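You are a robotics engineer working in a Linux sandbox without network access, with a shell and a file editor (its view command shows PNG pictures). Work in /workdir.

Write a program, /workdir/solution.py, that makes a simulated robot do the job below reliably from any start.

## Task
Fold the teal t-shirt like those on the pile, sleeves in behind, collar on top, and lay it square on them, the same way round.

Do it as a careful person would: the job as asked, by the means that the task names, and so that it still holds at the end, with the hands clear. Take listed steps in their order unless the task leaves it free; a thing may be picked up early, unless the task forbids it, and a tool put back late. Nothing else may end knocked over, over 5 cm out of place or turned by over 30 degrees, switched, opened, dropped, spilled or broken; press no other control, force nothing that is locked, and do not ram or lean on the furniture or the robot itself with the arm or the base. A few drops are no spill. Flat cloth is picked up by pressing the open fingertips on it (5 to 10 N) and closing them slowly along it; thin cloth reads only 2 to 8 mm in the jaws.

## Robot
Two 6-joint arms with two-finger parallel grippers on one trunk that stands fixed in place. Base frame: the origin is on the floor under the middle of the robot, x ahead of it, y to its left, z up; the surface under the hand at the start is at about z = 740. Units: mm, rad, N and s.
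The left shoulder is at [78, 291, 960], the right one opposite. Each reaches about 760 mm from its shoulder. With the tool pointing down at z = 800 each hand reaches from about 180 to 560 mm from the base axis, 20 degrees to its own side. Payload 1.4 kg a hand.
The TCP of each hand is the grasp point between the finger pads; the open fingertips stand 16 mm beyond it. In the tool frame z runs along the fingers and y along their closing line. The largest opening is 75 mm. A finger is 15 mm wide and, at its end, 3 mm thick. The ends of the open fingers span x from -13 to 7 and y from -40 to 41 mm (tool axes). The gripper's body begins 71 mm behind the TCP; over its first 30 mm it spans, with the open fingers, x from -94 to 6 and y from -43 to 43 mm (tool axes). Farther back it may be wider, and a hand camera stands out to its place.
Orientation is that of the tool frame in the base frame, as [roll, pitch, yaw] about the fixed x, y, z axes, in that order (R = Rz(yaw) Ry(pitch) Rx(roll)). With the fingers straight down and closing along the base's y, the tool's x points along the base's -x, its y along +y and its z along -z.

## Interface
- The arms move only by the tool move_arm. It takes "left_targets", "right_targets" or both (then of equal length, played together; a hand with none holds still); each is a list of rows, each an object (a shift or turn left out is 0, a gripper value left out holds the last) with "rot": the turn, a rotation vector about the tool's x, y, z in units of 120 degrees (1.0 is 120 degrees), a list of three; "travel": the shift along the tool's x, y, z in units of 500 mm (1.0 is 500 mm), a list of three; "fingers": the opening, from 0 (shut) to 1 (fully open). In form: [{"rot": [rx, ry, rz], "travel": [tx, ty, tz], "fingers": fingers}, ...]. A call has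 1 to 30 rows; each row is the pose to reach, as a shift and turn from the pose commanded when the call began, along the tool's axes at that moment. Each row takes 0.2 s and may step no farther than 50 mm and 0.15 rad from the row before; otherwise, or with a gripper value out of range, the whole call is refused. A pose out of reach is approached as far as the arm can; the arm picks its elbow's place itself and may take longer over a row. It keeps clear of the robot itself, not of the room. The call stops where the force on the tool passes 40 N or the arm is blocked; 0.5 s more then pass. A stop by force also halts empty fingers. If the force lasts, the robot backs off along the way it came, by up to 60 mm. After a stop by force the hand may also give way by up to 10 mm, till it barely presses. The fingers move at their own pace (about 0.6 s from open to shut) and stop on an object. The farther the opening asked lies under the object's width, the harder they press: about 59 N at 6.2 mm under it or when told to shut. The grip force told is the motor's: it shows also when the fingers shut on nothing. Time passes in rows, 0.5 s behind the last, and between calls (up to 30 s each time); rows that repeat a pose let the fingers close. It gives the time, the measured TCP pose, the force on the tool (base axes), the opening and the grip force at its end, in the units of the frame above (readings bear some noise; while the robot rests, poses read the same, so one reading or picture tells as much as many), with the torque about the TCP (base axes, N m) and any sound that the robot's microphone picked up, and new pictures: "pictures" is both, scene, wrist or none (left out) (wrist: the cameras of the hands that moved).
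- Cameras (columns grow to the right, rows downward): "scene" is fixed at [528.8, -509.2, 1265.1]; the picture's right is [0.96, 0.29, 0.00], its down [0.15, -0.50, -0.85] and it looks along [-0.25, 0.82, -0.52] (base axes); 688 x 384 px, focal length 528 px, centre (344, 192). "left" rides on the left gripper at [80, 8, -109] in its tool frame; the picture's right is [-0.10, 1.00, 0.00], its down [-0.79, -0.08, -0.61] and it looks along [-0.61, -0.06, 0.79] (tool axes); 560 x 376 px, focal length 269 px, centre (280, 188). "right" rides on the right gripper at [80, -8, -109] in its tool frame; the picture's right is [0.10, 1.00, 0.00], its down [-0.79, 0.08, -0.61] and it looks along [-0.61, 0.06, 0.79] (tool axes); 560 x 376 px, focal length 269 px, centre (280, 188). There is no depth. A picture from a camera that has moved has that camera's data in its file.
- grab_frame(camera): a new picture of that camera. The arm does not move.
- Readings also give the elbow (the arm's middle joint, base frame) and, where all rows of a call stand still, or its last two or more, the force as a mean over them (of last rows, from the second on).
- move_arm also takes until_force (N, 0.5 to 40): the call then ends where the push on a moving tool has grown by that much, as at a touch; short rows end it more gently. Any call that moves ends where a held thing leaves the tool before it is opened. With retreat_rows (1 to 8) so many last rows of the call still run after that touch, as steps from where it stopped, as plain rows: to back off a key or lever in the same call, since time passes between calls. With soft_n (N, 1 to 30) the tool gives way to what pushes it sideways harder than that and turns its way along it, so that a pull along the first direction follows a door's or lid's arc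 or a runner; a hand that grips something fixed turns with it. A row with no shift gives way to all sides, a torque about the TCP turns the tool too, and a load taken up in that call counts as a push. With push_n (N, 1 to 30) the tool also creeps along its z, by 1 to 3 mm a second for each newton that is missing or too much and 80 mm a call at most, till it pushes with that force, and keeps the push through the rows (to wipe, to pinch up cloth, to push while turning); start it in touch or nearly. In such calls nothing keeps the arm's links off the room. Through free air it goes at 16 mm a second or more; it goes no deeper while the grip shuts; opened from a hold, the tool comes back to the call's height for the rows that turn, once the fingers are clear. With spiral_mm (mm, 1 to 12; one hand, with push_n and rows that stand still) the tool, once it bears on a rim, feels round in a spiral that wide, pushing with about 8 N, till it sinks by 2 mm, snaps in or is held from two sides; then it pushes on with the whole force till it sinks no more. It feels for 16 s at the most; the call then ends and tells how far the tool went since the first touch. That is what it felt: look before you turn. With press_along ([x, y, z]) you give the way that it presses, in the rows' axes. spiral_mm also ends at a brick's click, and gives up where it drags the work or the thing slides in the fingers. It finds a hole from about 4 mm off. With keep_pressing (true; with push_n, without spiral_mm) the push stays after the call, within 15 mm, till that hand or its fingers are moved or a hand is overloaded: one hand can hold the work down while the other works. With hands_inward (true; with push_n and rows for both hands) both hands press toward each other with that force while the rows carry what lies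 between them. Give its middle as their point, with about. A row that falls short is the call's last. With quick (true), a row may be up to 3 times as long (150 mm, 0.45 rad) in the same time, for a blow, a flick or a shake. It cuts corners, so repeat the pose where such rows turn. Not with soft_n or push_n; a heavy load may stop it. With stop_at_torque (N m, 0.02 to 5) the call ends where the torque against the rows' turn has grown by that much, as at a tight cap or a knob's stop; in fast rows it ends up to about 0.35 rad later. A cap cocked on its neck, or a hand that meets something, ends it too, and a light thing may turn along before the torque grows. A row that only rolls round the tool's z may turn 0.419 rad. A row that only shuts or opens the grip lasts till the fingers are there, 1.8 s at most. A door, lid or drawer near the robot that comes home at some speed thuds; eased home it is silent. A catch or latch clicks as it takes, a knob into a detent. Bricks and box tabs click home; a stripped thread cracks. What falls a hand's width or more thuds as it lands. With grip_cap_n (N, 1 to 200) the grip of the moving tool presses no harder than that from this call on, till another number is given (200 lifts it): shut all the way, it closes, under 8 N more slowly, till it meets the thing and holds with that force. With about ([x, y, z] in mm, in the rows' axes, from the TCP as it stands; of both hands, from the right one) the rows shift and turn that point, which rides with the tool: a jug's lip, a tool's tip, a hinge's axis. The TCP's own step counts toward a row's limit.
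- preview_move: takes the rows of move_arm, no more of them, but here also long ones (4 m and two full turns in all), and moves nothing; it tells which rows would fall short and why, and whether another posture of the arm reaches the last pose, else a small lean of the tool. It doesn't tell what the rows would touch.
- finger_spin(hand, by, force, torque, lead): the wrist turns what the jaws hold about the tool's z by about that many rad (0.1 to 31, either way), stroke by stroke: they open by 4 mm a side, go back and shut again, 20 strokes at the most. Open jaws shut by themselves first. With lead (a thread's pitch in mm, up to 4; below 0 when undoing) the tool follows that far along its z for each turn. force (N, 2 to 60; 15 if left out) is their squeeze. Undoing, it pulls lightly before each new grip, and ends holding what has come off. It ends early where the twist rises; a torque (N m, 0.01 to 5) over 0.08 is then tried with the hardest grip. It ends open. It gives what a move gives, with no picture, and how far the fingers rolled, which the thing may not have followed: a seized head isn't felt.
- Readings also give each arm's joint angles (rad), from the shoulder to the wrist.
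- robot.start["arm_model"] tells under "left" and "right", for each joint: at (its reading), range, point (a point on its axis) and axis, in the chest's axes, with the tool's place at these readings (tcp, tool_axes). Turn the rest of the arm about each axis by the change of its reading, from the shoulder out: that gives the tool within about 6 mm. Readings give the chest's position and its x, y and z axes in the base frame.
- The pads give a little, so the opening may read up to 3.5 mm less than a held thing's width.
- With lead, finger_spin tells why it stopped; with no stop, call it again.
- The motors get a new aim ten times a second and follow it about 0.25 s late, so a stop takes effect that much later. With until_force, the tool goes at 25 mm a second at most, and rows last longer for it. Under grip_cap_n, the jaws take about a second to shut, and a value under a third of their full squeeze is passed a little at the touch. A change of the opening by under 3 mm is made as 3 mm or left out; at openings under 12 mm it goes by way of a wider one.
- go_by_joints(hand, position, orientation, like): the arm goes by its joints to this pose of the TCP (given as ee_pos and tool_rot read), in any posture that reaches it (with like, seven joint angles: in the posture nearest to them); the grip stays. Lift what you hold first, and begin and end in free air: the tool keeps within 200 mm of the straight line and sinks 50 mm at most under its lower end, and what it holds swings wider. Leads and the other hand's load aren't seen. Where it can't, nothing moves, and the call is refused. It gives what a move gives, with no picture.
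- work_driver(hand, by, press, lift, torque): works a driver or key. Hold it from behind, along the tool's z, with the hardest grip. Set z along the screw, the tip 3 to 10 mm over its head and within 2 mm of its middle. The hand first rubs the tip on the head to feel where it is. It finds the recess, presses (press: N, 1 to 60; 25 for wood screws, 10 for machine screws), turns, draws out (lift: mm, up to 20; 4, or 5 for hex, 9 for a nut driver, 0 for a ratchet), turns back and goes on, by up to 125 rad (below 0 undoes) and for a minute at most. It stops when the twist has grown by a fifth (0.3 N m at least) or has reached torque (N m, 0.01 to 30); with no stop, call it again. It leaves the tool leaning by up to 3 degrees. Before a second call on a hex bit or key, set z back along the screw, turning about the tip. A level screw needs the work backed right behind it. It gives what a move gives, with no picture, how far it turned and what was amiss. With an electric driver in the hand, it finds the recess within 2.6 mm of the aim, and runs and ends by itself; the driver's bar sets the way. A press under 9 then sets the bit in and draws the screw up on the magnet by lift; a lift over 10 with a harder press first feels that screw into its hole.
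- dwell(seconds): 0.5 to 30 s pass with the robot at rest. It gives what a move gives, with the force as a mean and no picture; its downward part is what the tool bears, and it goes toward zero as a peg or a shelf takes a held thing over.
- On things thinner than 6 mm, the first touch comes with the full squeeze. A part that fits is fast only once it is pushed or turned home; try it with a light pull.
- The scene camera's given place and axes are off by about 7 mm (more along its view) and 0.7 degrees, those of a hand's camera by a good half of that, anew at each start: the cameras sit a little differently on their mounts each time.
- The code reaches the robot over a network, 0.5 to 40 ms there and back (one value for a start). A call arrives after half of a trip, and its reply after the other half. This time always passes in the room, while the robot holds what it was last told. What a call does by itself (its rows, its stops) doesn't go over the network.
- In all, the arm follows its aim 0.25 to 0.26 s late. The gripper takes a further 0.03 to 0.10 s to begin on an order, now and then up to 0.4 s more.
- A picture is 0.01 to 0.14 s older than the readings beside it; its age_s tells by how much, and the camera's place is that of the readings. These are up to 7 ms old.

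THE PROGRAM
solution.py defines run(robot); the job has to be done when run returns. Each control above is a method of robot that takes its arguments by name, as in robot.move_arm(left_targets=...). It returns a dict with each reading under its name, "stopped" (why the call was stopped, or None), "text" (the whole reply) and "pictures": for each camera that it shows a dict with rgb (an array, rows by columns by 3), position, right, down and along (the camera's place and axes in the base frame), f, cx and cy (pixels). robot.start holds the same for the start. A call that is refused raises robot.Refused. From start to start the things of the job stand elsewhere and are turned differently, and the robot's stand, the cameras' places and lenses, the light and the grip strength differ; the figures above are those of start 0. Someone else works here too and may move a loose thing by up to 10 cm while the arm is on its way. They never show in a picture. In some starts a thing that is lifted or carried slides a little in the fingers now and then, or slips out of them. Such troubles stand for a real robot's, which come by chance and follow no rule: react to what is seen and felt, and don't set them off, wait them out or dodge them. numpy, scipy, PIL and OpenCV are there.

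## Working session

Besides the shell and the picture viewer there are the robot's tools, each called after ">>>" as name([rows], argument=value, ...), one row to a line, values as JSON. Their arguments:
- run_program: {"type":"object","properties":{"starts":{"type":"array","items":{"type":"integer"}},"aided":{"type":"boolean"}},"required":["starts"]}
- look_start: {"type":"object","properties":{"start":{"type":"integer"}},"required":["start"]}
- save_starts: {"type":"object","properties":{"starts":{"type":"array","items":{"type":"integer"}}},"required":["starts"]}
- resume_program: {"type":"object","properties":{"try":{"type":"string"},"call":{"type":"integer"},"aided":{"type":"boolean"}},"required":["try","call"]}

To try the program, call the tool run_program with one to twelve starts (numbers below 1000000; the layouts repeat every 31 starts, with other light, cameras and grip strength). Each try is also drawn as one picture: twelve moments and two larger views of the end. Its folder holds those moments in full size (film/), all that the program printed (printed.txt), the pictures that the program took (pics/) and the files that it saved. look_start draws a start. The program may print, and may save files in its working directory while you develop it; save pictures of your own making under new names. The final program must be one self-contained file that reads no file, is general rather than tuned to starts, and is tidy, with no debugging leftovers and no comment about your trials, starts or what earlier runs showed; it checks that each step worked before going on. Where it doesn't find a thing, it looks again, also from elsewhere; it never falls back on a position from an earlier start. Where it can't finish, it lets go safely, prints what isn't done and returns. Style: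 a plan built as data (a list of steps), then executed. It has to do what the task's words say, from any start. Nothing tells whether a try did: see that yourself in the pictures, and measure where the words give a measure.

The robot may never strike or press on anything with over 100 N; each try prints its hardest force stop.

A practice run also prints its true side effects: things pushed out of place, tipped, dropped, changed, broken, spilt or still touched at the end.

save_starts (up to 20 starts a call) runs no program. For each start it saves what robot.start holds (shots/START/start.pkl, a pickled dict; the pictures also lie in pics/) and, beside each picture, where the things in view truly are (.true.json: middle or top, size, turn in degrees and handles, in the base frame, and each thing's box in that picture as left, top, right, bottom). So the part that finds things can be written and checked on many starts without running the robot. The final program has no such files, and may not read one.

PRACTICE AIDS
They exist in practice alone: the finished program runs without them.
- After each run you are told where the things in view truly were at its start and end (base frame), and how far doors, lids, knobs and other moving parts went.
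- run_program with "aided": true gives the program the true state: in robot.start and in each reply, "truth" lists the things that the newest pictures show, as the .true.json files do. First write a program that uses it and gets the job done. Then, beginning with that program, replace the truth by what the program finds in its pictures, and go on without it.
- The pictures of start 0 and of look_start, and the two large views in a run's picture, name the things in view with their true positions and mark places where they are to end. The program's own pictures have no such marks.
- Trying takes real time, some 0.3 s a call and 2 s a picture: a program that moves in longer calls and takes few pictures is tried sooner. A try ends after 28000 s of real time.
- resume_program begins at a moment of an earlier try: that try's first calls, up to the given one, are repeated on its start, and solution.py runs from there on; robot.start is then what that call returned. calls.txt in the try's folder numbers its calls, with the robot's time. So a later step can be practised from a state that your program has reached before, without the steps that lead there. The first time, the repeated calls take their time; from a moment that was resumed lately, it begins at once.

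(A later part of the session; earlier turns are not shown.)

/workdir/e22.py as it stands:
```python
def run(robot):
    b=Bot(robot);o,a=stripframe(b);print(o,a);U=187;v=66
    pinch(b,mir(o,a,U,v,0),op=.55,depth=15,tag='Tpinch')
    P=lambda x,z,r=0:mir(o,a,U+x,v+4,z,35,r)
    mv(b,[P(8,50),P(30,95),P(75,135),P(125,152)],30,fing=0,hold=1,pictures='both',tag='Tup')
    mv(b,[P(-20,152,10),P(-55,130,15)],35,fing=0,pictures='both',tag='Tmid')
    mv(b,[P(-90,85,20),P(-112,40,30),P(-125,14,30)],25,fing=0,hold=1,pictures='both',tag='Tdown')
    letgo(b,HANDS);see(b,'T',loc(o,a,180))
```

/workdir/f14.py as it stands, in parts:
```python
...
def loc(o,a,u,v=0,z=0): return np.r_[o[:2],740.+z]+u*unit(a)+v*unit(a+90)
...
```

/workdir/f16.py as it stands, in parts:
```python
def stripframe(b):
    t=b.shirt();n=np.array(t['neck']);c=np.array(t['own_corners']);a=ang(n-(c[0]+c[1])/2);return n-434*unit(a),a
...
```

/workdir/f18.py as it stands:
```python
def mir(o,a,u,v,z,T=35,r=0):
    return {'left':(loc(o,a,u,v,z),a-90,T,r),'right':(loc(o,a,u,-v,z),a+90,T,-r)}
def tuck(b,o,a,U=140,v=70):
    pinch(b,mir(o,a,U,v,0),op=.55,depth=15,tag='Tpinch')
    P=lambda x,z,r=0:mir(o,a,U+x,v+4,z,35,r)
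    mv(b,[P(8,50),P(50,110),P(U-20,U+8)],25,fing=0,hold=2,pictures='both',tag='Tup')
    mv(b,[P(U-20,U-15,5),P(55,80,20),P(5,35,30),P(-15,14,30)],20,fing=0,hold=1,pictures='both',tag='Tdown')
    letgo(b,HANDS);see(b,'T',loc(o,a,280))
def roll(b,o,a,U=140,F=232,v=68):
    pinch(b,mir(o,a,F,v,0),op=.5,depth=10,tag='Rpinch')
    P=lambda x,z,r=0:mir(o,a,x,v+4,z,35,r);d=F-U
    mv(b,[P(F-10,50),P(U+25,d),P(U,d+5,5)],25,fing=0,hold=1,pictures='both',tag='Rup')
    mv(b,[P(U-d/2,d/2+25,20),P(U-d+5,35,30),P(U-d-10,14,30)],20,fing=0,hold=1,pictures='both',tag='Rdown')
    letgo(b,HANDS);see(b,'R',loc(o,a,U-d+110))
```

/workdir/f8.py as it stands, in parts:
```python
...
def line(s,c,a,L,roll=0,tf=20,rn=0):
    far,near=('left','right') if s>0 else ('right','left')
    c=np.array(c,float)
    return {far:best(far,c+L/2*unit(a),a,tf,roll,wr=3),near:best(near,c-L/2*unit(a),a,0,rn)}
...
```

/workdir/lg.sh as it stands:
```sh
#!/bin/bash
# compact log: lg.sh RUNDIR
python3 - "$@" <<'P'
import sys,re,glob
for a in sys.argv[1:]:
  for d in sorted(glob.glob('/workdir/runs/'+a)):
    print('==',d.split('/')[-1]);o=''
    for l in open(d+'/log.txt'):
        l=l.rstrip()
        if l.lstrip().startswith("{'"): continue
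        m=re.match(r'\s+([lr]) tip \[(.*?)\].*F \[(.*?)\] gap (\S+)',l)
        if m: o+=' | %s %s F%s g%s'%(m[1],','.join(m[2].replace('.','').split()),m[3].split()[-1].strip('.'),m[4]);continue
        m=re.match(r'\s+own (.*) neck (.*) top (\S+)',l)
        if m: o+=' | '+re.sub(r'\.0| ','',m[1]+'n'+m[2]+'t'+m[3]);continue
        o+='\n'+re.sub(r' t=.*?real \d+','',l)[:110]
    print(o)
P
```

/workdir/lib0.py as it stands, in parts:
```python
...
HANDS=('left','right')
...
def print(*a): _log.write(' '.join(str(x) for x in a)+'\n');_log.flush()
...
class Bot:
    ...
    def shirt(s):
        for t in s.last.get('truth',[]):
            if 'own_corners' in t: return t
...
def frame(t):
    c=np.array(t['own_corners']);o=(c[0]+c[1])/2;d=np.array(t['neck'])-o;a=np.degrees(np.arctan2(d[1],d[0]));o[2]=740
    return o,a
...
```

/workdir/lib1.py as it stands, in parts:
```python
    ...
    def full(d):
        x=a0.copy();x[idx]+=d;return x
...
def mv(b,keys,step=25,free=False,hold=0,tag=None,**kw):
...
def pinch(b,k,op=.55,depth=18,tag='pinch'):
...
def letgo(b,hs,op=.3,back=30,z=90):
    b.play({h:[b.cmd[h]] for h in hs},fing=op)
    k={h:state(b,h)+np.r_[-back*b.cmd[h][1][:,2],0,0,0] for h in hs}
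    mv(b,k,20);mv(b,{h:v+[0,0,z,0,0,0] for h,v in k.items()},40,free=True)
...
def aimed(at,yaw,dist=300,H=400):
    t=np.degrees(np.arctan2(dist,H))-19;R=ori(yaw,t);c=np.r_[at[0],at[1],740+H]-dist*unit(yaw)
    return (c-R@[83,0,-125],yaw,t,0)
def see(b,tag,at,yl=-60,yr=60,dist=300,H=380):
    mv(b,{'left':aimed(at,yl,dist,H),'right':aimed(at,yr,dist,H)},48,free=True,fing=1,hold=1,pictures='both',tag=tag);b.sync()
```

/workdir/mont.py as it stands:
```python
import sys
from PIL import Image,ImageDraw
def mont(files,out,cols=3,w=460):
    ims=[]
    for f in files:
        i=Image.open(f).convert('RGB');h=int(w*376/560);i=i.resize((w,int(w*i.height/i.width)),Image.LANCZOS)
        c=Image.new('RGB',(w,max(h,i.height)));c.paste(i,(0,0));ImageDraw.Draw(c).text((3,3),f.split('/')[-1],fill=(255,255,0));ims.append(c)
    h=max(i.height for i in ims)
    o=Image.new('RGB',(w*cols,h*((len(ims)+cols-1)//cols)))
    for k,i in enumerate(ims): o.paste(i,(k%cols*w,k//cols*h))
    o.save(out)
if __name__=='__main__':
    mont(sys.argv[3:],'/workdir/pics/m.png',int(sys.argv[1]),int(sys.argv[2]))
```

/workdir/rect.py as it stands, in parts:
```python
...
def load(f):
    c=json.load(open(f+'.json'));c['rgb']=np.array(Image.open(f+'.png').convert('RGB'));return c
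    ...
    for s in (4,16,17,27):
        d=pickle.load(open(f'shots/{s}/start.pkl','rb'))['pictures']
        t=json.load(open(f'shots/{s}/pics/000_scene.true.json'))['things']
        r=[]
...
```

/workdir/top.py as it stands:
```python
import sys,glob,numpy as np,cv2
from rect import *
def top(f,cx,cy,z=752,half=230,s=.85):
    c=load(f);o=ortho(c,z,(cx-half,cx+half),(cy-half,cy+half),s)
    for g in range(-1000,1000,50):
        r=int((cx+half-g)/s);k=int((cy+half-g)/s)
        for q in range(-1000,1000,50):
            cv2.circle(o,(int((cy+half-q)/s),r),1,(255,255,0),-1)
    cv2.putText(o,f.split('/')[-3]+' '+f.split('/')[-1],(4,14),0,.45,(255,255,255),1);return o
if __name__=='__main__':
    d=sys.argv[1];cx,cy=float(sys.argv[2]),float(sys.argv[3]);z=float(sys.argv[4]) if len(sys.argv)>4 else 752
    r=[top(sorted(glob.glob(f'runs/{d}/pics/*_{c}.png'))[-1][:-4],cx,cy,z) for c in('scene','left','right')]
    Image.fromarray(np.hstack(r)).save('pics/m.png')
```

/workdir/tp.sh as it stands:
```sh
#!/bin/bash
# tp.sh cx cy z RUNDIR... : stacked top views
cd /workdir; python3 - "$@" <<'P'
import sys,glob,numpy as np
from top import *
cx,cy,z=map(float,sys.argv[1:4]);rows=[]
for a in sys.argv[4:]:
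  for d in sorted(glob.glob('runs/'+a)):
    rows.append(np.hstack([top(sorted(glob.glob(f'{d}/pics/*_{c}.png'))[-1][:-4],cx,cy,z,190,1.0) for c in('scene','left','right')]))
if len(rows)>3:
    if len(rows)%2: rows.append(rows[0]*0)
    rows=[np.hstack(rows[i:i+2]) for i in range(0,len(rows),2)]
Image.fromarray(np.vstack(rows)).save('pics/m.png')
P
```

```bash
cd /workdir && ./lg.sh 029_* 030_*; ./tp.sh 390 20 768 029_* 030_*
```

```text
== 029_start16

[206.01094038  16.08157912 742.        ] -0.4068271002720625
Tpinch call 4 | l 401,70,749 F9 g4.6 | r 401,-43,750 F11 g4.2 | [[229,43,742],[239,-13,742],[571,58,745],[557,-44,741]]n[633,11,742]t769
Tup call 5 | l 513,83,898 F-2 g4.6 | r 515,-58,897 F-2 g4.2 | [[447,50,742],[472,-15,742],[559,61,745],[528,-36,741]]n[620,10,742]t909
Tmid call 6 | l 337,83,872 F-0 g4.6 | r 334,-54,869 F0 g4.2 | [[433,55,744],[436,-28,744],[450,62,745],[434,-24,749]]n[520,19,742]t882
Tdown call 7 | l 270,81,761 F4 g4.6 | r 268,-54,758 F3 g4.2 | [[427,57,744],[427,-33,744],[440,59,747],[425,-26,749]]n[503,14,742]t773
T call 11 | l 293,170,1028 F-3 g74.9 | r 290,-142,1031 F-1 g74.9 | [[427,57,744],[428,-33,744],[440,60,747],[426,-26,749]]n[503,14,742]t774
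== 030_start8

[194.5812558  -5.4542241 742.       ] 2.9656841736410073
Tpinch call 4 | l 397,56,755 F12 g4.0 | r 394,-53,752 F8 g4.1 | [[236,33,742],[230,-24,742],[572,29,741],[559,-36,745]]n[626,14,742]t770
Tup call 5 | l 501,80,897 F-1 g4.0 | r 506,-59,904 F-1 g2.5 | [[445,30,742],[457,-40,742],[546,22,741],[542,-41,745]]n[606,12,742]t913
Tmid call 6 | l 322,70,871 F0 g4.0 | r 327,-68,875 F0 g2.5 | [[411,31,744],[417,-86,746],[434,-1,741],[430,-40,745]]n[510,-3,742]t881
Tdown call 7 | l 258,64,760 F5 g3.8 | r 263,-68,764 F2 g2.5 | [[405,37,746],[409,-87,747],[432,-2,741],[423,-34,745]]n[494,5,742]t772
T call 11 | l 282,159,1030 F-4 g74.7 | r 279,-154,1033 F-2 g74.7 | [[405,37,746],[410,-87,747],[432,-2,741],[424,-34,745]]n[494,5,742]t771
```

View /workdir/pics/m.png

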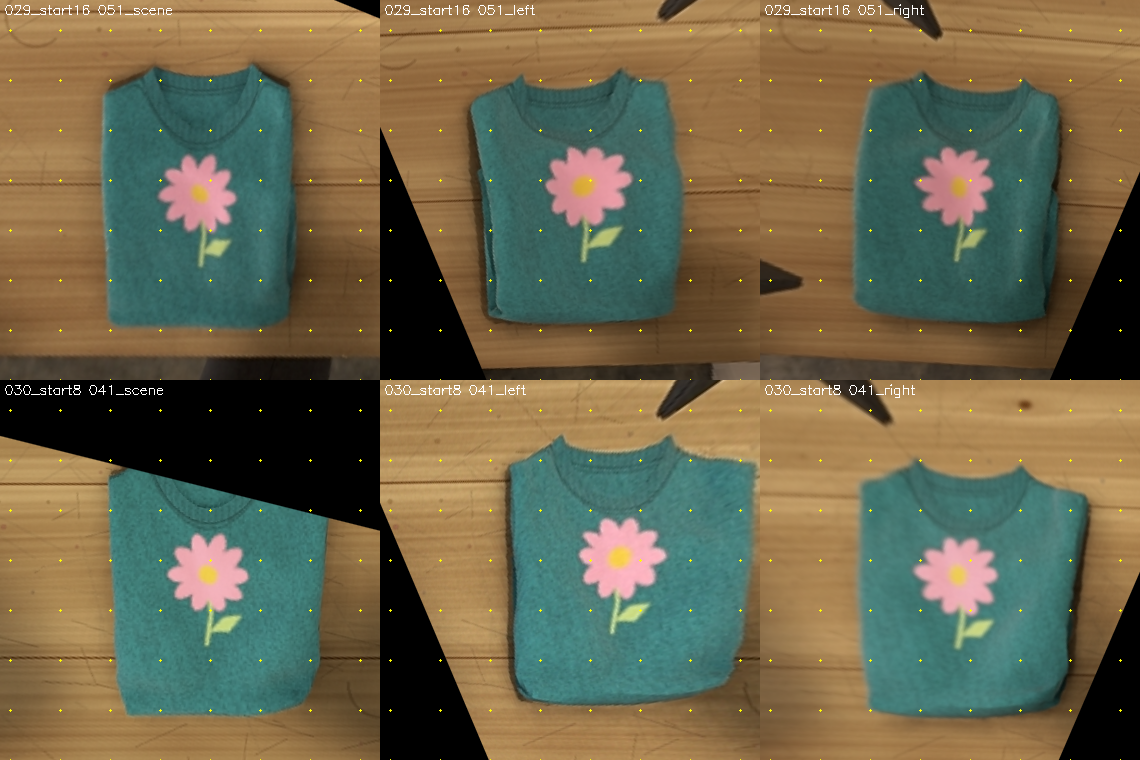

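```bash
cd /workdir
cat > e23.py <<'E'
def run(robot):
    b=Bot(robot);o,a=stripframe(b);print(o,a);U=208;v=68
    pinch(b,mir(o,a,U,v,0),op=.55,depth=15,tag='Tpinch')
    P=lambda x,z,r=0:mir(o,a,U+x,v+4,z,35,r)
    mv(b,[P(8,50),P(30,95),P(75,138),P(135,160)],30,fing=0,hold=1,pictures='both',tag='Tup')
    mv(b,[P(-25,165,10),P(-65,142,15)],35,fing=0,pictures='both',tag='Tmid')
    mv(b,[P(-105,90,20),P(-128,40,30),P(-140,14,30)],25,fing=0,hold=1,pictures='both',tag='Tdown')
    letgo(b,HANDS);see(b,'T',loc(o,a,180))
E
cat lib0.py col.py lib1.py f14.py f16.py f18.py e23.py > solution.py
```

```text
(no output)
```

>>> resume_program(try="019_start16", call=29, aided=true)

```text
start 16: the program ran to its end; ended at 83 s after 11 calls; force stops 0; side effects: none; picture: runs/031_start16/film.png
truly, at the start (base frame, mm): teal t-shirt middle [559.0, -33.0, 742.0], its own corners (two of the hem, then the upper outer ends) [[278.0, 16.0, 742.0], [423.0, -284.0, 742.0], [772.0, -211.0, 743.0], [552.0, 244.0, 743.0]], the middle of its top edge [741.0, 55.0, 742.0], 100% lying open; folded teal t-shirt middle [392.0, -545.0, 771.0], turned -96.0 degrees; folded teal t-shirt middle [402.0, -548.0, 750.0], turned -98.0 degrees
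truly, at the end (base frame, mm): teal t-shirt middle [369.0, 17.0, 753.0], its own corners (two of the hem, then the upper outer ends) [[416.0, 45.0, 741.0], [447.0, -15.0, 741.0], [426.0, 48.0, 763.0], [430.0, -5.0, 754.0]], the middle of its top edge [484.0, 15.0, 742.0], 30% lying open
```

>>> resume_program(try="019_start11", call=20, aided=true)

```text
start 11: the program ran to its end; ended at 73 s after 11 calls; force stops 0; side effects: none; picture: runs/032_start11/film.png
truly, at the start (base frame, mm): teal t-shirt middle [437.0, 27.0, 742.0], its own corners (two of the hem, then the upper outer ends) [[197.0, 181.0, 742.0], [215.0, -151.0, 742.0], [565.0, -219.0, 743.0], [538.0, 285.0, 743.0]], the middle of its top edge [640.0, 38.0, 742.0], 100% lying open; folded teal t-shirt middle [281.0, -466.0, 771.0], turned -107.0 degrees; folded teal t-shirt middle [291.0, -465.0, 750.0], turned -109.0 degrees
truly, at the end (base frame, mm): teal t-shirt middle [354.0, -4.0, 752.0], its own corners (two of the hem, then the upper outer ends) [[420.0, 67.0, 744.0], [419.0, -52.0, 742.0], [426.0, -23.0, 741.0], [422.0, -23.0, 746.0]], the middle of its top edge [477.0, 17.0, 742.0], 35% lying open; folded teal t-shirt middle [281.0, -466.0, 771.0], turned -107.0 degrees; folded teal t-shirt middle [291.0, -465.0, 750.0], turned -109.0 degrees
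```

>>> resume_program(try="019_start12", call=29, aided=true)

```text
start 12: the program ran to its end; ended at 86 s after 11 calls; force stops 0; side effects: none; picture: runs/033_start12/film.png
truly, at the start (base frame, mm): teal t-shirt middle [486.0, 127.0, 742.0], its own corners (two of the hem, then the upper outer ends) [[251.0, 289.0, 742.0], [258.0, -44.0, 742.0], [606.0, -123.0, 743.0], [596.0, 382.0, 743.0]], the middle of its top edge [689.0, 131.0, 742.0], 100% lying open; folded teal t-shirt middle [447.0, -378.0, 771.0], turned -70.0 degrees; folded teal t-shirt middle [456.0, -369.0, 750.0], turned -73.0 degrees
truly, at the end (base frame, mm): teal t-shirt middle [354.0, -7.0, 752.0], its own corners (two of the hem, then the upper outer ends) [[429.0, 48.0, 747.0], [424.0, -48.0, 742.0], [410.0, 3.0, 754.0], [420.0, -25.0, 753.0]], the middle of its top edge [472.0, -18.0, 742.0], 33% lying open; folded teal t-shirt middle [447.0, -378.0, 771.0], turned -70.0 degrees; folded teal t-shirt middle [456.0, -369.0, 750.0], turned -73.0 degrees
```

```bash
cd /workdir && ./lg.sh 031_* 032_* 033_*; ./tp.sh 390 0 765 031_* 032_* 033_*
```

```text
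== 031_start16

[206.01094038  16.08157912 742.        ] -0.4068271002720625
Tpinch call 4 | l 423,73,749 F8 g3.4 | r 423,-46,750 F9 g4.2 | [[233,40,742],[237,-9,742],[570,58,745],[557,-44,741]]n[632,12,742]t771
Tup call 5 | l 546,83,907 F-2 g3.4 | r 544,-58,905 F-3 g4.2 | [[460,42,742],[468,-4,741],[542,53,753],[514,-3,743]]n[617,7,742]t919
Tmid call 6 | l 347,85,882 F0 g3.4 | r 344,-56,880 F-0 g4.2 | [[416,45,741],[443,-9,741],[433,49,759],[435,-4,752]]n[498,18,742]t892
Tdown call 7 | l 274,84,760 F2 g3.4 | r 274,-54,758 F4 g3.8 | [[416,45,741],[447,-15,742],[425,48,763],[429,-5,755]]n[484,15,742]t772
T call 11 | l 293,171,1028 F-2 g74.5 | r 290,-143,1030 F-1 g74.9 | [[416,45,741],[447,-15,741],[426,48,763],[430,-5,754]]n[484,15,742]t774
== 032_start11

[199.542507   -21.90875969 742.        ] 6.204918645832824
Tpinch call 4 | l 406,56,749 F11 g6.1 | r 424,-58,751 F7 g3.8 | [[233,26,742],[237,-57,742],[562,26,741],[554,-37,745]]n[625,29,742]t764
Tup call 5 | l 530,86,903 F-1 g4.9 | r 545,-55,912 F-3 g3.7 | [[462,55,742],[463,-26,742],[497,-8,742],[519,-22,749]]n[612,27,742]t918
Tmid call 6 | l 332,63,881 F-1 g4.8 | r 346,-75,890 F1 g3.7 | [[422,66,744],[419,-52,741],[430,-24,741],[427,-22,744]]n[483,18,742]t893
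Tdown call 7 | l 261,53,760 F2 g4.8 | r 274,-82,765 F2 g3.6 | [[420,67,744],[419,-52,742],[426,-23,741],[422,-24,747]]n[476,17,742]t773
T call 11 | l 286,156,1028 F-1 g74.8 | r 282,-161,1034 F-3 g75.0 | [[420,67,744],[419,-52,742],[426,-23,741],[422,-23,746]]n[477,17,742]t774
== 033_start12

[199.50626801 -24.12716138 742.        ] 4.7749582577354674
Tpinch call 4 | l 411,49,751 F10 g4.4 | r 422,-65,750 F7 g4.0 | [[235,16,742],[228,-53,742],[555,39,741],[560,-35,745]]n[623,7,742]t764
Tup call 5 | l 532,74,908 F-3 g4.4 | r 543,-65,911 F-3 g4.0 | [[472,46,742],[458,-40,741],[506,13,750],[525,-21,746]]n[602,-2,742]t922
Tmid call 6 | l 334,58,883 F1 g4.4 | r 345,-79,888 F1 g4.0 | [[431,46,747],[424,-46,742],[413,2,755],[423,-24,750]]n[479,-16,742]t897
Tdown call 7 | l 264,45,762 F3 g4.4 | r 271,-87,761 F3 g3.6 | [[429,47,747],[424,-47,742],[410,2,754],[420,-25,754]]n[472,-18,742]t772
T call 11 | l 283,146,1030 F-4 g75.2 | r 281,-166,1033 F-5 g74.8 | [[429,48,747],[424,-48,742],[410,3,754],[420,-25,753]]n[472,-18,742]t776
```

View /workdir/pics/m.png

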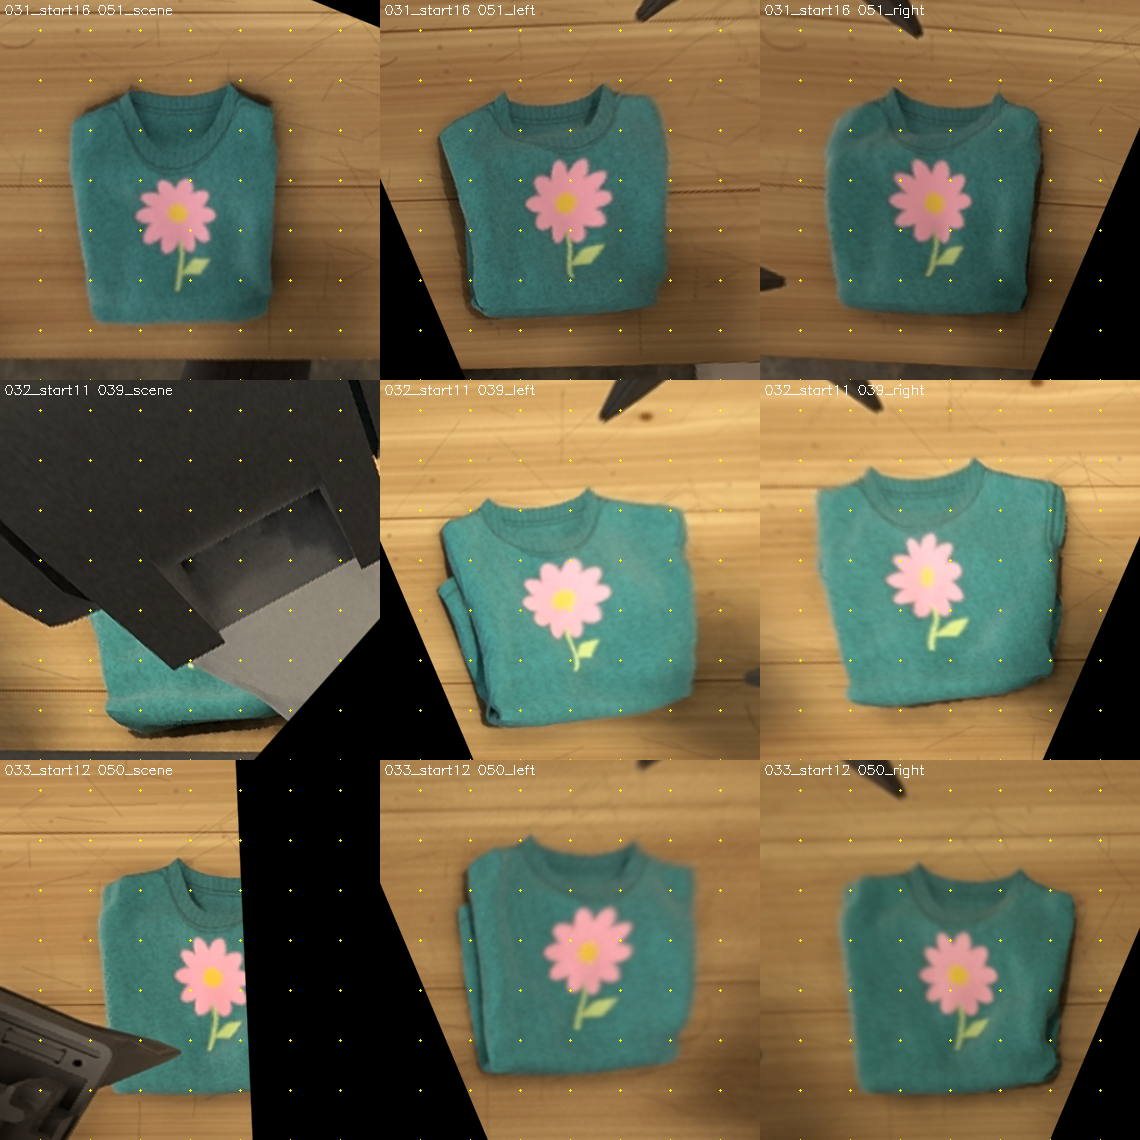

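```bash
cd /workdir
cat > e24.py <<'E'
def run(robot):
    b=Bot(robot);o,a=frame(b.shirt());rg=np.random.default_rng(1);D=[];t=b.shirt()
    def rec(tag):
        D.append({'tag':tag,**{k:v for k,v in b.last.items() if k not in('text','truth')}})
    rec('start')
    def shot(k,tag):
        mv(b,k,48,free=True,fing=1,hold=1,pictures='both' if tag=='v0' else 'wrist');rec(tag)
    for i in range(14):
        k={}
        for h,s in (('left',1),('right',-1)):
            at=loc(o,a,rg.uniform(170,300),s*rg.uniform(-20,60));p=aimed(at,-s*rg.uniform(15,85),rg.uniform(150,300),rg.uniform(280,420))
            k[h]=(np.array([max(p[0][0],270),s*max(s*p[0][1],110),p[0][2]]),p[1],p[2],rg.uniform(-15,15))
        shot(k,'v%d'%i)
        if i==0: k0=k
        if i in(4,9): shot(k0,'rep')
    for z in (170,70):
        shot({'left':([620,92,740+z],0,22,0),'right':([270,60,740+z],0,-8,0)},'A%d'%z)
    shot({'left':([500,200,960],0,10,0),'right':([400,-150,960],0,0,0)},'mid')
    for z in (170,70):
        shot({'right':([620,-92,740+z],0,22,0),'left':([270,-60,740+z],0,-8,0)},'B%d'%z)
    shot({'right':([500,-200,960],0,10,0),'left':([400,150,960],0,0,0)},'mid')
    for z in (170,70): shot(mir(np.array([220,0,740]),0,208,68,z),'M%d'%z)
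    shot(k0,'rep')
    pickle.dump({'D':D,'shirt':t,'model':robot.start['arm_model']},open('data.pkl','wb'))
E
cat lib0.py col.py lib1.py f14.py f16.py f18.py e24.py > solution.py; python3 - <<'E'
import pickle
d=pickle.load(open('/workdir/shots/0/start.pkl','rb'));print(d.keys());print(d['arm_model']['left']);print({k:v for k,v in d['pictures']['left'].items() if k!='rgb'})
E
cat kin.py | head -30
```

```text
dict_keys(['stopped', 'text', 'clock', 'left_ee_pos', 'left_tool_rot', 'left_wrist_force', 'left_moment', 'left_finger_gap', 'left_grip_force', 'left_joint angles', 'left_elbow', 'right_ee_pos', 'right_tool_rot', 'right_wrist_force', 'right_moment', 'right_finger_gap', 'right_grip_force', 'right_joint angles', 'right_elbow', 'chest position', 'chest axes', 'pictures', 'arm_model'])
{'at': [0.45012, 0.11816, 0.0, 1.66592, 1.35577, 1.56399, 0.45099], 'range': [[-2.58309, 3.01942], [-1.53589, 2.05949], [0.0, 0.0], [0.03491, 3.05433], [-1.53589, 1.53589], [0.03491, 3.10669], [-2.05949, 2.05949]], 'point': [[60.0, 300.0, -40.9], [78.0, 291.3, 0.0], [78.0, 291.3, 0.0], [106.0, 277.7, 262.2], [333.0, 168.0, 269.0], [368.7, 150.8, 195.1], [333.1, 167.8, 159.7]], 'axis': [[0.0, 0.0, -1.0], [0.4351, 0.9004, 0.0], [0.0, 0.0, 0.0], [0.4351, 0.9004, 0.0], [0.4351, 0.9004, 0.0], [0.9004, -0.4351, 0.0019], [0.0013, 0.0069, 1.0]], 'slides': [False, False, False, False, False, False, False], 'tcp': [289.0, 166.8, 28.7], 'tool_axes': [[-1.0, -0.0008, 0.0013], [-0.0008, 1.0, -0.0069], [-0.0013, -0.0069, -1.0]]}
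{'position': array([ 208.3,  175.5, 1098.6]), 'right': array([ 0.0963,  0.9953, -0.006 ]), 'down': array([ 0.7876, -0.0724,  0.6119]), 'along': array([ 0.6086, -0.0636, -0.7908]), 'f': 268.7, 'cx': 280.0, 'cy': 188.0, 'age_s': 0.129}
import numpy as np,pickle
from scipy.spatial.transform import Rotation as Rot
from scipy.optimize import least_squares
d=pickle.load(open('/workdir/shots/0/start.pkl','rb'))
M=d['arm_model'];CH=np.array([0,0,960.])
def fk(h,q):
    m=M[h];R=np.eye(3);t=np.zeros(3)
    for i in range(7):
        if i==2: continue
        a=np.array(m['axis'][i]);a=a/np.linalg.norm(a);p=np.array(m['point'][i])
        Ri=Rot.from_rotvec(a*(q[i]-m['at'][i])).as_matrix()
        t=t+R@(p-Ri@p);R=R@Ri
    return R@np.array(m['tcp'])+t+CH,R@np.array(m['tool_axes']).T
def ik(h,p,R,q0=None):
    m=M[h];rg=np.array(m['range']);idx=[0,1,3,4,5,6]
    best=None
    for s in ([q0] if q0 is not None else [])+[m['at'],[0,.8,0,1.5,.5,1.57,0]]:
        def f(x):
            q=np.zeros(7);q[idx]=x;a,b=fk(h,q)
            return np.r_[a-p,200*Rot.from_matrix(b.T@R).as_rotvec()]
        r=least_squares(f,np.clip(np.array(s)[idx],rg[idx,0]+1e-3,rg[idx,1]-1e-3),bounds=(rg[idx,0],rg[idx,1]),max_nfev=60)
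        q=np.zeros(7);q[idx]=r.x;e=np.linalg.norm(r.fun)
        if best is None or e<best[0]: best=(e,q)
        if e<.5: break
    return best
def ori(yaw,tilt=0):
    return Rot.from_euler('z',yaw,degrees=True).as_matrix()@Rot.from_euler('y',-tilt,degrees=True).as_matrix()@np.diag([-1.,1,-1])
if __name__=='__main__':
    for h in M:
        for s in (1,2,3):
```

>>> run_program(starts=[0,8,10,11,15,20], aided=true)

```text
start 0: the program ran to its end; ended at 48 s after 25 calls; force stops 0; side effects: none; picture: runs/034_start0/film.png
truly, at the start (base frame, mm): teal t-shirt middle [488.0, 23.0, 742.0], its own corners (two of the hem, then the upper outer ends) [[236.0, 156.0, 742.0], [282.0, -174.0, 742.0], [637.0, -211.0, 743.0], [567.0, 289.0, 743.0]], the middle of its top edge [689.0, 51.0, 742.0], 100% lying open; folded teal t-shirt middle [380.0, -452.0, 771.0], turned -90.0 degrees; folded teal t-shirt middle [390.0, -449.0, 750.0], turned -92.0 degrees
truly, at the end (base frame, mm): teal t-shirt middle [488.0, 23.0, 742.0], its own corners (two of the hem, then the upper outer ends) [[236.0, 156.0, 742.0], [282.0, -174.0, 742.0], [637.0, -211.0, 743.0], [567.0, 289.0, 743.0]], the middle of its top edge [689.0, 51.0, 742.0], 100% lying open; folded teal t-shirt middle [380.0, -452.0, 771.0], turned -90.0 degrees; folded teal t-shirt middle [390.0, -449.0, 750.0], turned -92.0 degrees

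start 8: the program ran to its end; ended at 47 s after 25 calls; force stops 0; side effects: none; picture: runs/034_start8/film.png
truly, at the start (base frame, mm): teal t-shirt middle [431.0, 91.0, 742.0], its own corners (two of the hem, then the upper outer ends) [[177.0, 220.0, 742.0], [228.0, -109.0, 742.0], [583.0, -141.0, 743.0], [505.0, 358.0, 743.0]], the middle of its top edge [631.0, 122.0, 742.0], 100% lying open; folded teal t-shirt middle [394.0, -436.0, 771.0], turned -62.0 degrees; folded teal t-shirt middle [400.0, -432.0, 750.0], turned -64.0 degrees
truly, at the end (base frame, mm): teal t-shirt middle [431.0, 91.0, 742.0], its own corners (two of the hem, then the upper outer ends) [[177.0, 220.0, 742.0], [228.0, -109.0, 742.0], [583.0, -141.0, 743.0], [505.0, 358.0, 743.0]], the middle of its top edge [631.0, 122.0, 742.0], 100% lying open; folded teal t-shirt middle [394.0, -436.0, 771.0], turned -62.0 degrees; folded teal t-shirt middle [400.0, -432.0, 750.0], turned -64.0 degrees

start 10: the program ran to its end; ended at 48 s after 25 calls; force stops 0; side effects: none; picture: runs/034_start10/film.png
truly, at the start (base frame, mm): teal t-shirt middle [456.0, 73.0, 742.0], its own corners (two of the hem, then the upper outer ends) [[211.0, 218.0, 742.0], [240.0, -113.0, 742.0], [592.0, -169.0, 743.0], [548.0, 334.0, 743.0]], the middle of its top edge [658.0, 90.0, 742.0], 100% lying open; folded teal t-shirt middle [394.0, -312.0, 771.0], turned -100.0 degrees; folded teal t-shirt middle [404.0, -315.0, 750.0], turned -103.0 degrees
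truly, at the end (base frame, mm): teal t-shirt middle [456.0, 73.0, 742.0], its own corners (two of the hem, then the upper outer ends) [[211.0, 218.0, 742.0], [240.0, -113.0, 742.0], [592.0, -169.0, 743.0], [548.0, 334.0, 743.0]], the middle of its top edge [658.0, 90.0, 742.0], 100% lying open; folded teal t-shirt middle [394.0, -312.0, 771.0], turned -100.0 degrees; folded teal t-shirt middle [404.0, -315.0, 750.0], turned -103.0 degrees

start 11: the program ran to its end; ended at 47 s after 25 calls; force stops 0; side effects: none; picture: runs/034_start11/film.png
truly, at the start (base frame, mm): teal t-shirt middle [437.0, 27.0, 742.0], its own corners (two of the hem, then the upper outer ends) [[197.0, 181.0, 742.0], [215.0, -151.0, 742.0], [565.0, -219.0, 743.0], [538.0, 285.0, 743.0]], the middle of its top edge [640.0, 38.0, 742.0], 100% lying open; folded teal t-shirt middle [281.0, -466.0, 771.0], turned -107.0 degrees; folded teal t-shirt middle [291.0, -465.0, 750.0], turned -109.0 degrees
truly, at the end (base frame, mm): teal t-shirt middle [437.0, 27.0, 742.0], its own corners (two of the hem, then the upper outer ends) [[197.0, 181.0, 742.0], [215.0, -151.0, 742.0], [565.0, -219.0, 743.0], [538.0, 285.0, 743.0]], the middle of its top edge [640.0, 38.0, 742.0], 100% lying open

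start 15: the program ran to its end; ended at 48 s after 25 calls; force stops 0; side effects: none; picture: runs/034_start15/film.png
truly, at the start (base frame, mm): teal t-shirt middle [442.0, 18.0, 742.0], its own corners (two of the hem, then the upper outer ends) [[171.0, 107.0, 742.0], [271.0, -210.0, 742.0], [627.0, -188.0, 743.0], [475.0, 293.0, 743.0]], the middle of its top edge [635.0, 79.0, 742.0], 100% lying open; folded teal t-shirt middle [451.0, -367.0, 771.0], turned -106.0 degrees; folded teal t-shirt middle [460.0, -366.0, 750.0], turned -109.0 degrees
truly, at the end (base frame, mm): teal t-shirt middle [442.0, 18.0, 742.0], its own corners (two of the hem, then the upper outer ends) [[171.0, 107.0, 742.0], [271.0, -210.0, 742.0], [627.0, -188.0, 743.0], [475.0, 293.0, 743.0]], the middle of its top edge [635.0, 79.0, 742.0], 100% lying open; folded teal t-shirt middle [451.0, -367.0, 771.0], turned -106.0 degrees; folded teal t-shirt middle [460.0, -366.0, 750.0], turned -109.0 degrees

start 20: the program ran to its end; ended at 48 s after 25 calls; force stops 0; side effects: none; picture: runs/034_start20/film.png
truly, at the start (base frame, mm): teal t-shirt middle [474.0, -13.0, 742.0], its own corners (two of the hem, then the upper outer ends) [[219.0, 114.0, 742.0], [272.0, -214.0, 742.0], [628.0, -244.0, 743.0], [547.0, 254.0, 743.0]], the middle of its top edge [674.0, 19.0, 742.0], 100% lying open; folded teal t-shirt middle [429.0, -432.0, 771.0], turned -60.0 degrees; folded teal t-shirt middle [435.0, -427.0, 750.0], turned -62.0 degrees
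truly, at the end (base frame, mm): teal t-shirt middle [474.0, -13.0, 742.0], its own corners (two of the hem, then the upper outer ends) [[219.0, 114.0, 742.0], [272.0, -214.0, 742.0], [628.0, -244.0, 743.0], [547.0, 254.0, 743.0]], the middle of its top edge [674.0, 19.0, 742.0], 100% lying open; folded teal t-shirt middle [429.0, -432.0, 771.0], turned -60.0 degrees; folded teal t-shirt middle [435.0, -427.0, 750.0], turned -62.0 degrees
```

```bash
cd /workdir && python3 - <<'E'
import pickle,numpy as np,cv2
from mont import mont
from PIL import Image
rows=[]
for s in (0,8,11,20):
    d=pickle.load(open(f'runs/034_start{s}/data.pkl','rb'));D={x['tag']:x for x in d['D']}
    rows.append(np.hstack([cv2.resize(D[t]['pictures'][h]['rgb'],(392,263),interpolation=cv2.INTER_AREA) for t,h in (('v1','left'),('v2','right'),('A170','left'),('A170','right'),('M170','left'))]))
    print([ (h,D['v1']['pictures'][h]['f'],D['v1']['pictures'][h]['cx']) for h in('left','right')],d['shirt'])
Image.fromarray(np.vstack(rows)).save('pics/m.png')
E
```

```text
[('left', 268.7, 280.0), ('right', 268.7, 280.0)] {'name': 'teal t-shirt', 'centre': [488.0, 23.0, 742.0], 'corners': [[236.0, 156.0, 742.0], [282.0, -174.0, 742.0], [637.0, -211.0, 743.0], [567.0, 289.0, 743.0]], 'top_z': 749.0, 'own_corners': [[236.0, 156.0, 742.0], [282.0, -174.0, 742.0], [637.0, -211.0, 743.0], [567.0, 289.0, 743.0]], 'lies_open': 1.0, 'neck': [689.0, 51.0, 742.0]}
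[('left', 268.7, 280.0), ('right', 268.7, 280.0)] {'name': 'teal t-shirt', 'centre': [431.0, 91.0, 742.0], 'corners': [[177.0, 220.0, 742.0], [228.0, -109.0, 742.0], [583.0, -141.0, 743.0], [505.0, 358.0, 743.0]], 'top_z': 748.0, 'own_corners': [[177.0, 220.0, 742.0], [228.0, -109.0, 742.0], [583.0, -141.0, 743.0], [505.0, 358.0, 743.0]], 'lies_open': 1.0, 'neck': [631.0, 122.0, 742.0]}
[('left', 268.7, 280.0), ('right', 268.7, 280.0)] {'name': 'teal t-shirt', 'centre': [437.0, 27.0, 742.0], 'corners': [[197.0, 181.0, 742.0], [215.0, -151.0, 742.0], [565.0, -219.0, 743.0], [538.0, 285.0, 743.0]], 'top_z': 748.0, 'own_corners': [[197.0, 181.0, 742.0], [215.0, -151.0, 742.0], [565.0, -219.0, 743.0], [538.0, 285.0, 743.0]], 'lies_open': 1.0, 'neck': [640.0, 38.0, 742.0]}
[('left', 268.7, 280.0), ('right', 268.7, 280.0)] {'name': 'teal t-shirt', 'centre': [474.0, -13.0, 742.0], 'corners': [[219.0, 114.0, 742.0], [272.0, -214.0, 742.0], [628.0, -244.0, 743.0], [547.0, 254.0, 743.0]], 'top_z': 750.0, 'own_corners': [[219.0, 114.0, 742.0], [272.0, -214.0, 742.0], [628.0, -244.0, 743.0], [547.0, 254.0, 743.0]], 'lies_open': 1.0, 'neck': [674.0, 19.0, 742.0]}
```

View /workdir/pics/m.png

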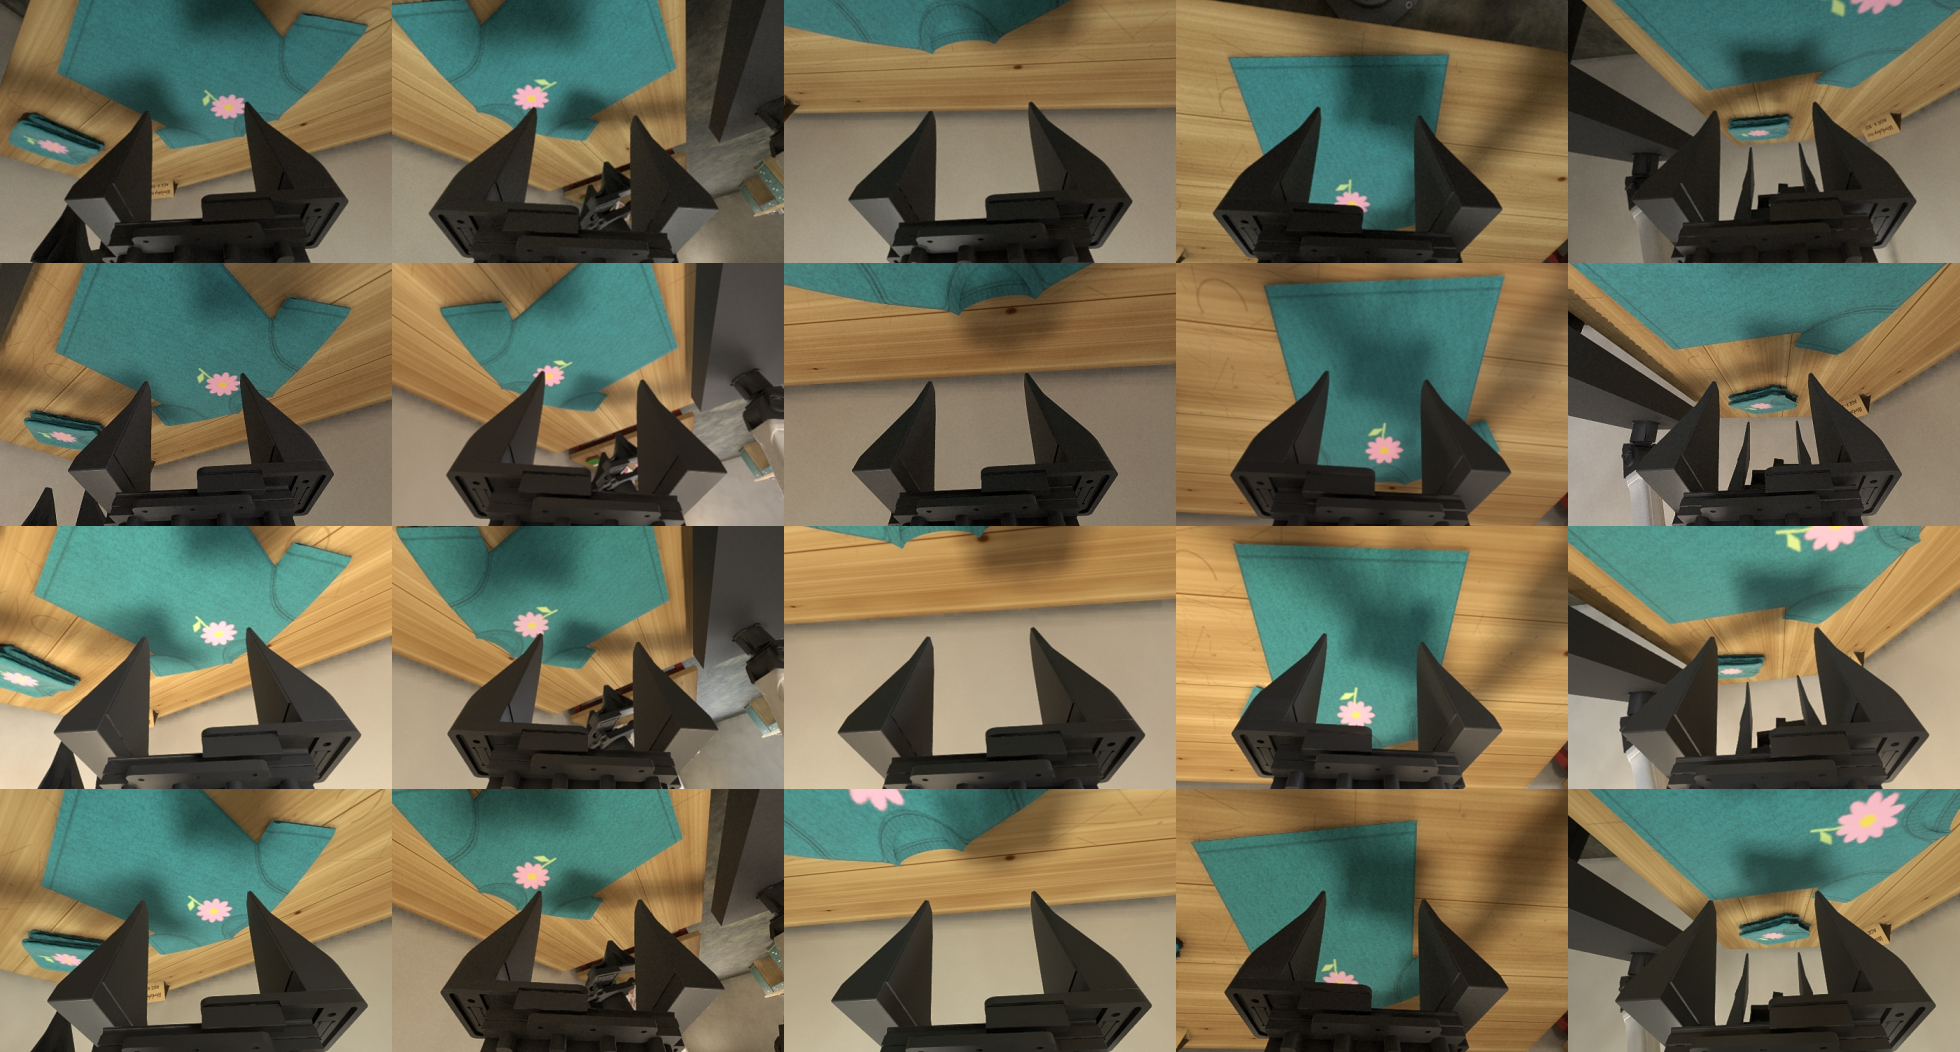

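```bash
cd /workdir && cat > v0.py <<'E'
import pickle,json,numpy as np,cv2
from scipy.spatial.transform import Rotation as Rot
from scipy.optimize import least_squares
def edges(rgb):
    im=cv2.GaussianBlur(rgb.astype('f4'),(0,0),1.);R,G,B=im.transpose(2,0,1);d=(G+B)/2-R;t=2*d/(R+G+B+15)
    teal=(t>.2)&(G>.8*B)&(B>.7*G);wood=(t<-.14)&(G>1.08*B)&(R>G)
    cs=cv2.findContours((d>0).astype('u1'),cv2.RETR_LIST,cv2.CHAIN_APPROX_NONE)[0]
    cs=[c[:,0] for c in cs if len(c)>40]
    if not cs: return np.zeros((0,2)),np.zeros((0,2))
    p=np.vstack(cs);H,W=d.shape;p=p[(p[:,0]>4)&(p[:,0]<W-5)&(p[:,1]>4)&(p[:,1]<H-5)]
    gy,gx=np.gradient(d);g=np.c_[gx[p[:,1],p[:,0]],gy[p[:,1],p[:,0]]];m=np.linalg.norm(g,axis=1)+1e-6;n=g/m[:,None]
    at=lambda M,q:M[np.rint(q[:,1]).astype(int),np.rint(q[:,0]).astype(int)]
    ok=at(teal,p+4*n)&at(wood,p-4*n)&(m>2)
    q=p-n*np.clip(at(d,p)/m,0,1.5)[:,None]
    return q[ok]+.5,n[ok]
def camT(c): return np.array(c['position'],float),Rot.from_matrix(np.array([c['right'],c['down'],c['along']]).T).as_matrix()
def rays(c,q): return np.c_[(q-[c['cx'],c['cy']])/c['f'],np.ones(len(q))]
def ground(p,R,r,z=743):
    d=r@R.T;s=(z-p[2])/np.minimum(d[:,2],-1e-3);return p[:2]+s[:,None]*d[:,:2],s
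def tframe(t):
    c=np.array(t['own_corners'])[:,:2];m=np.array([[0,166.4],[0,-166.4],[347.5,-252.4],[347.5,252.4]])
    a=c-c.mean(0);b=m-m.mean(0);th=np.arctan2((b[:,0]*a[:,1]-b[:,1]*a[:,0]).sum(),(a*b).sum())
    return c.mean(0)-r2(th)@m.mean(0),th
def r2(a): return np.array([[np.cos(a),-np.sin(a)],[np.sin(a),np.cos(a)]])
E
python3 - <<'E'
from v0 import *
from PIL import Image
im=np.full((1150,1250,3),255,'u1');rg=np.random.default_rng(0)
for s in range(31):
    c=pickle.load(open(f'shots/{s}/start.pkl','rb'))['pictures']['scene'];t=json.load(open(f'shots/{s}/pics/000_scene.true.json'))['things'][0]
    if 'own_corners' not in t: continue
    o,a=tframe(t);q,n=edges(c['rgb']);P,_=ground(*camT(c),rays(c,q));U=(P-o)@r2(a);col=rg.integers(0,200,3).tolist()
    for u,v in U:
        if -30<u<520 and abs(v)<300: im[int(1080-2*u),int(625-2*v)]=col
for u in range(0,500,50): cv2.line(im,(0,1080-2*u),(1250,1080-2*u),(200,200,255),1);cv2.putText(im,str(u),(0,1080-2*u),0,.5,(0,0,0))
for v in range(-300,301,50): cv2.line(im,(625-2*v,0),(625-2*v,1150),(200,200,255),1);cv2.putText(im,str(v),(625-2*v,1140),0,.5,(0,0,0))
Image.fromarray(im[100:]).resize((833,700)).save('pics/m.png')
E
```

```text
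(no output)
```

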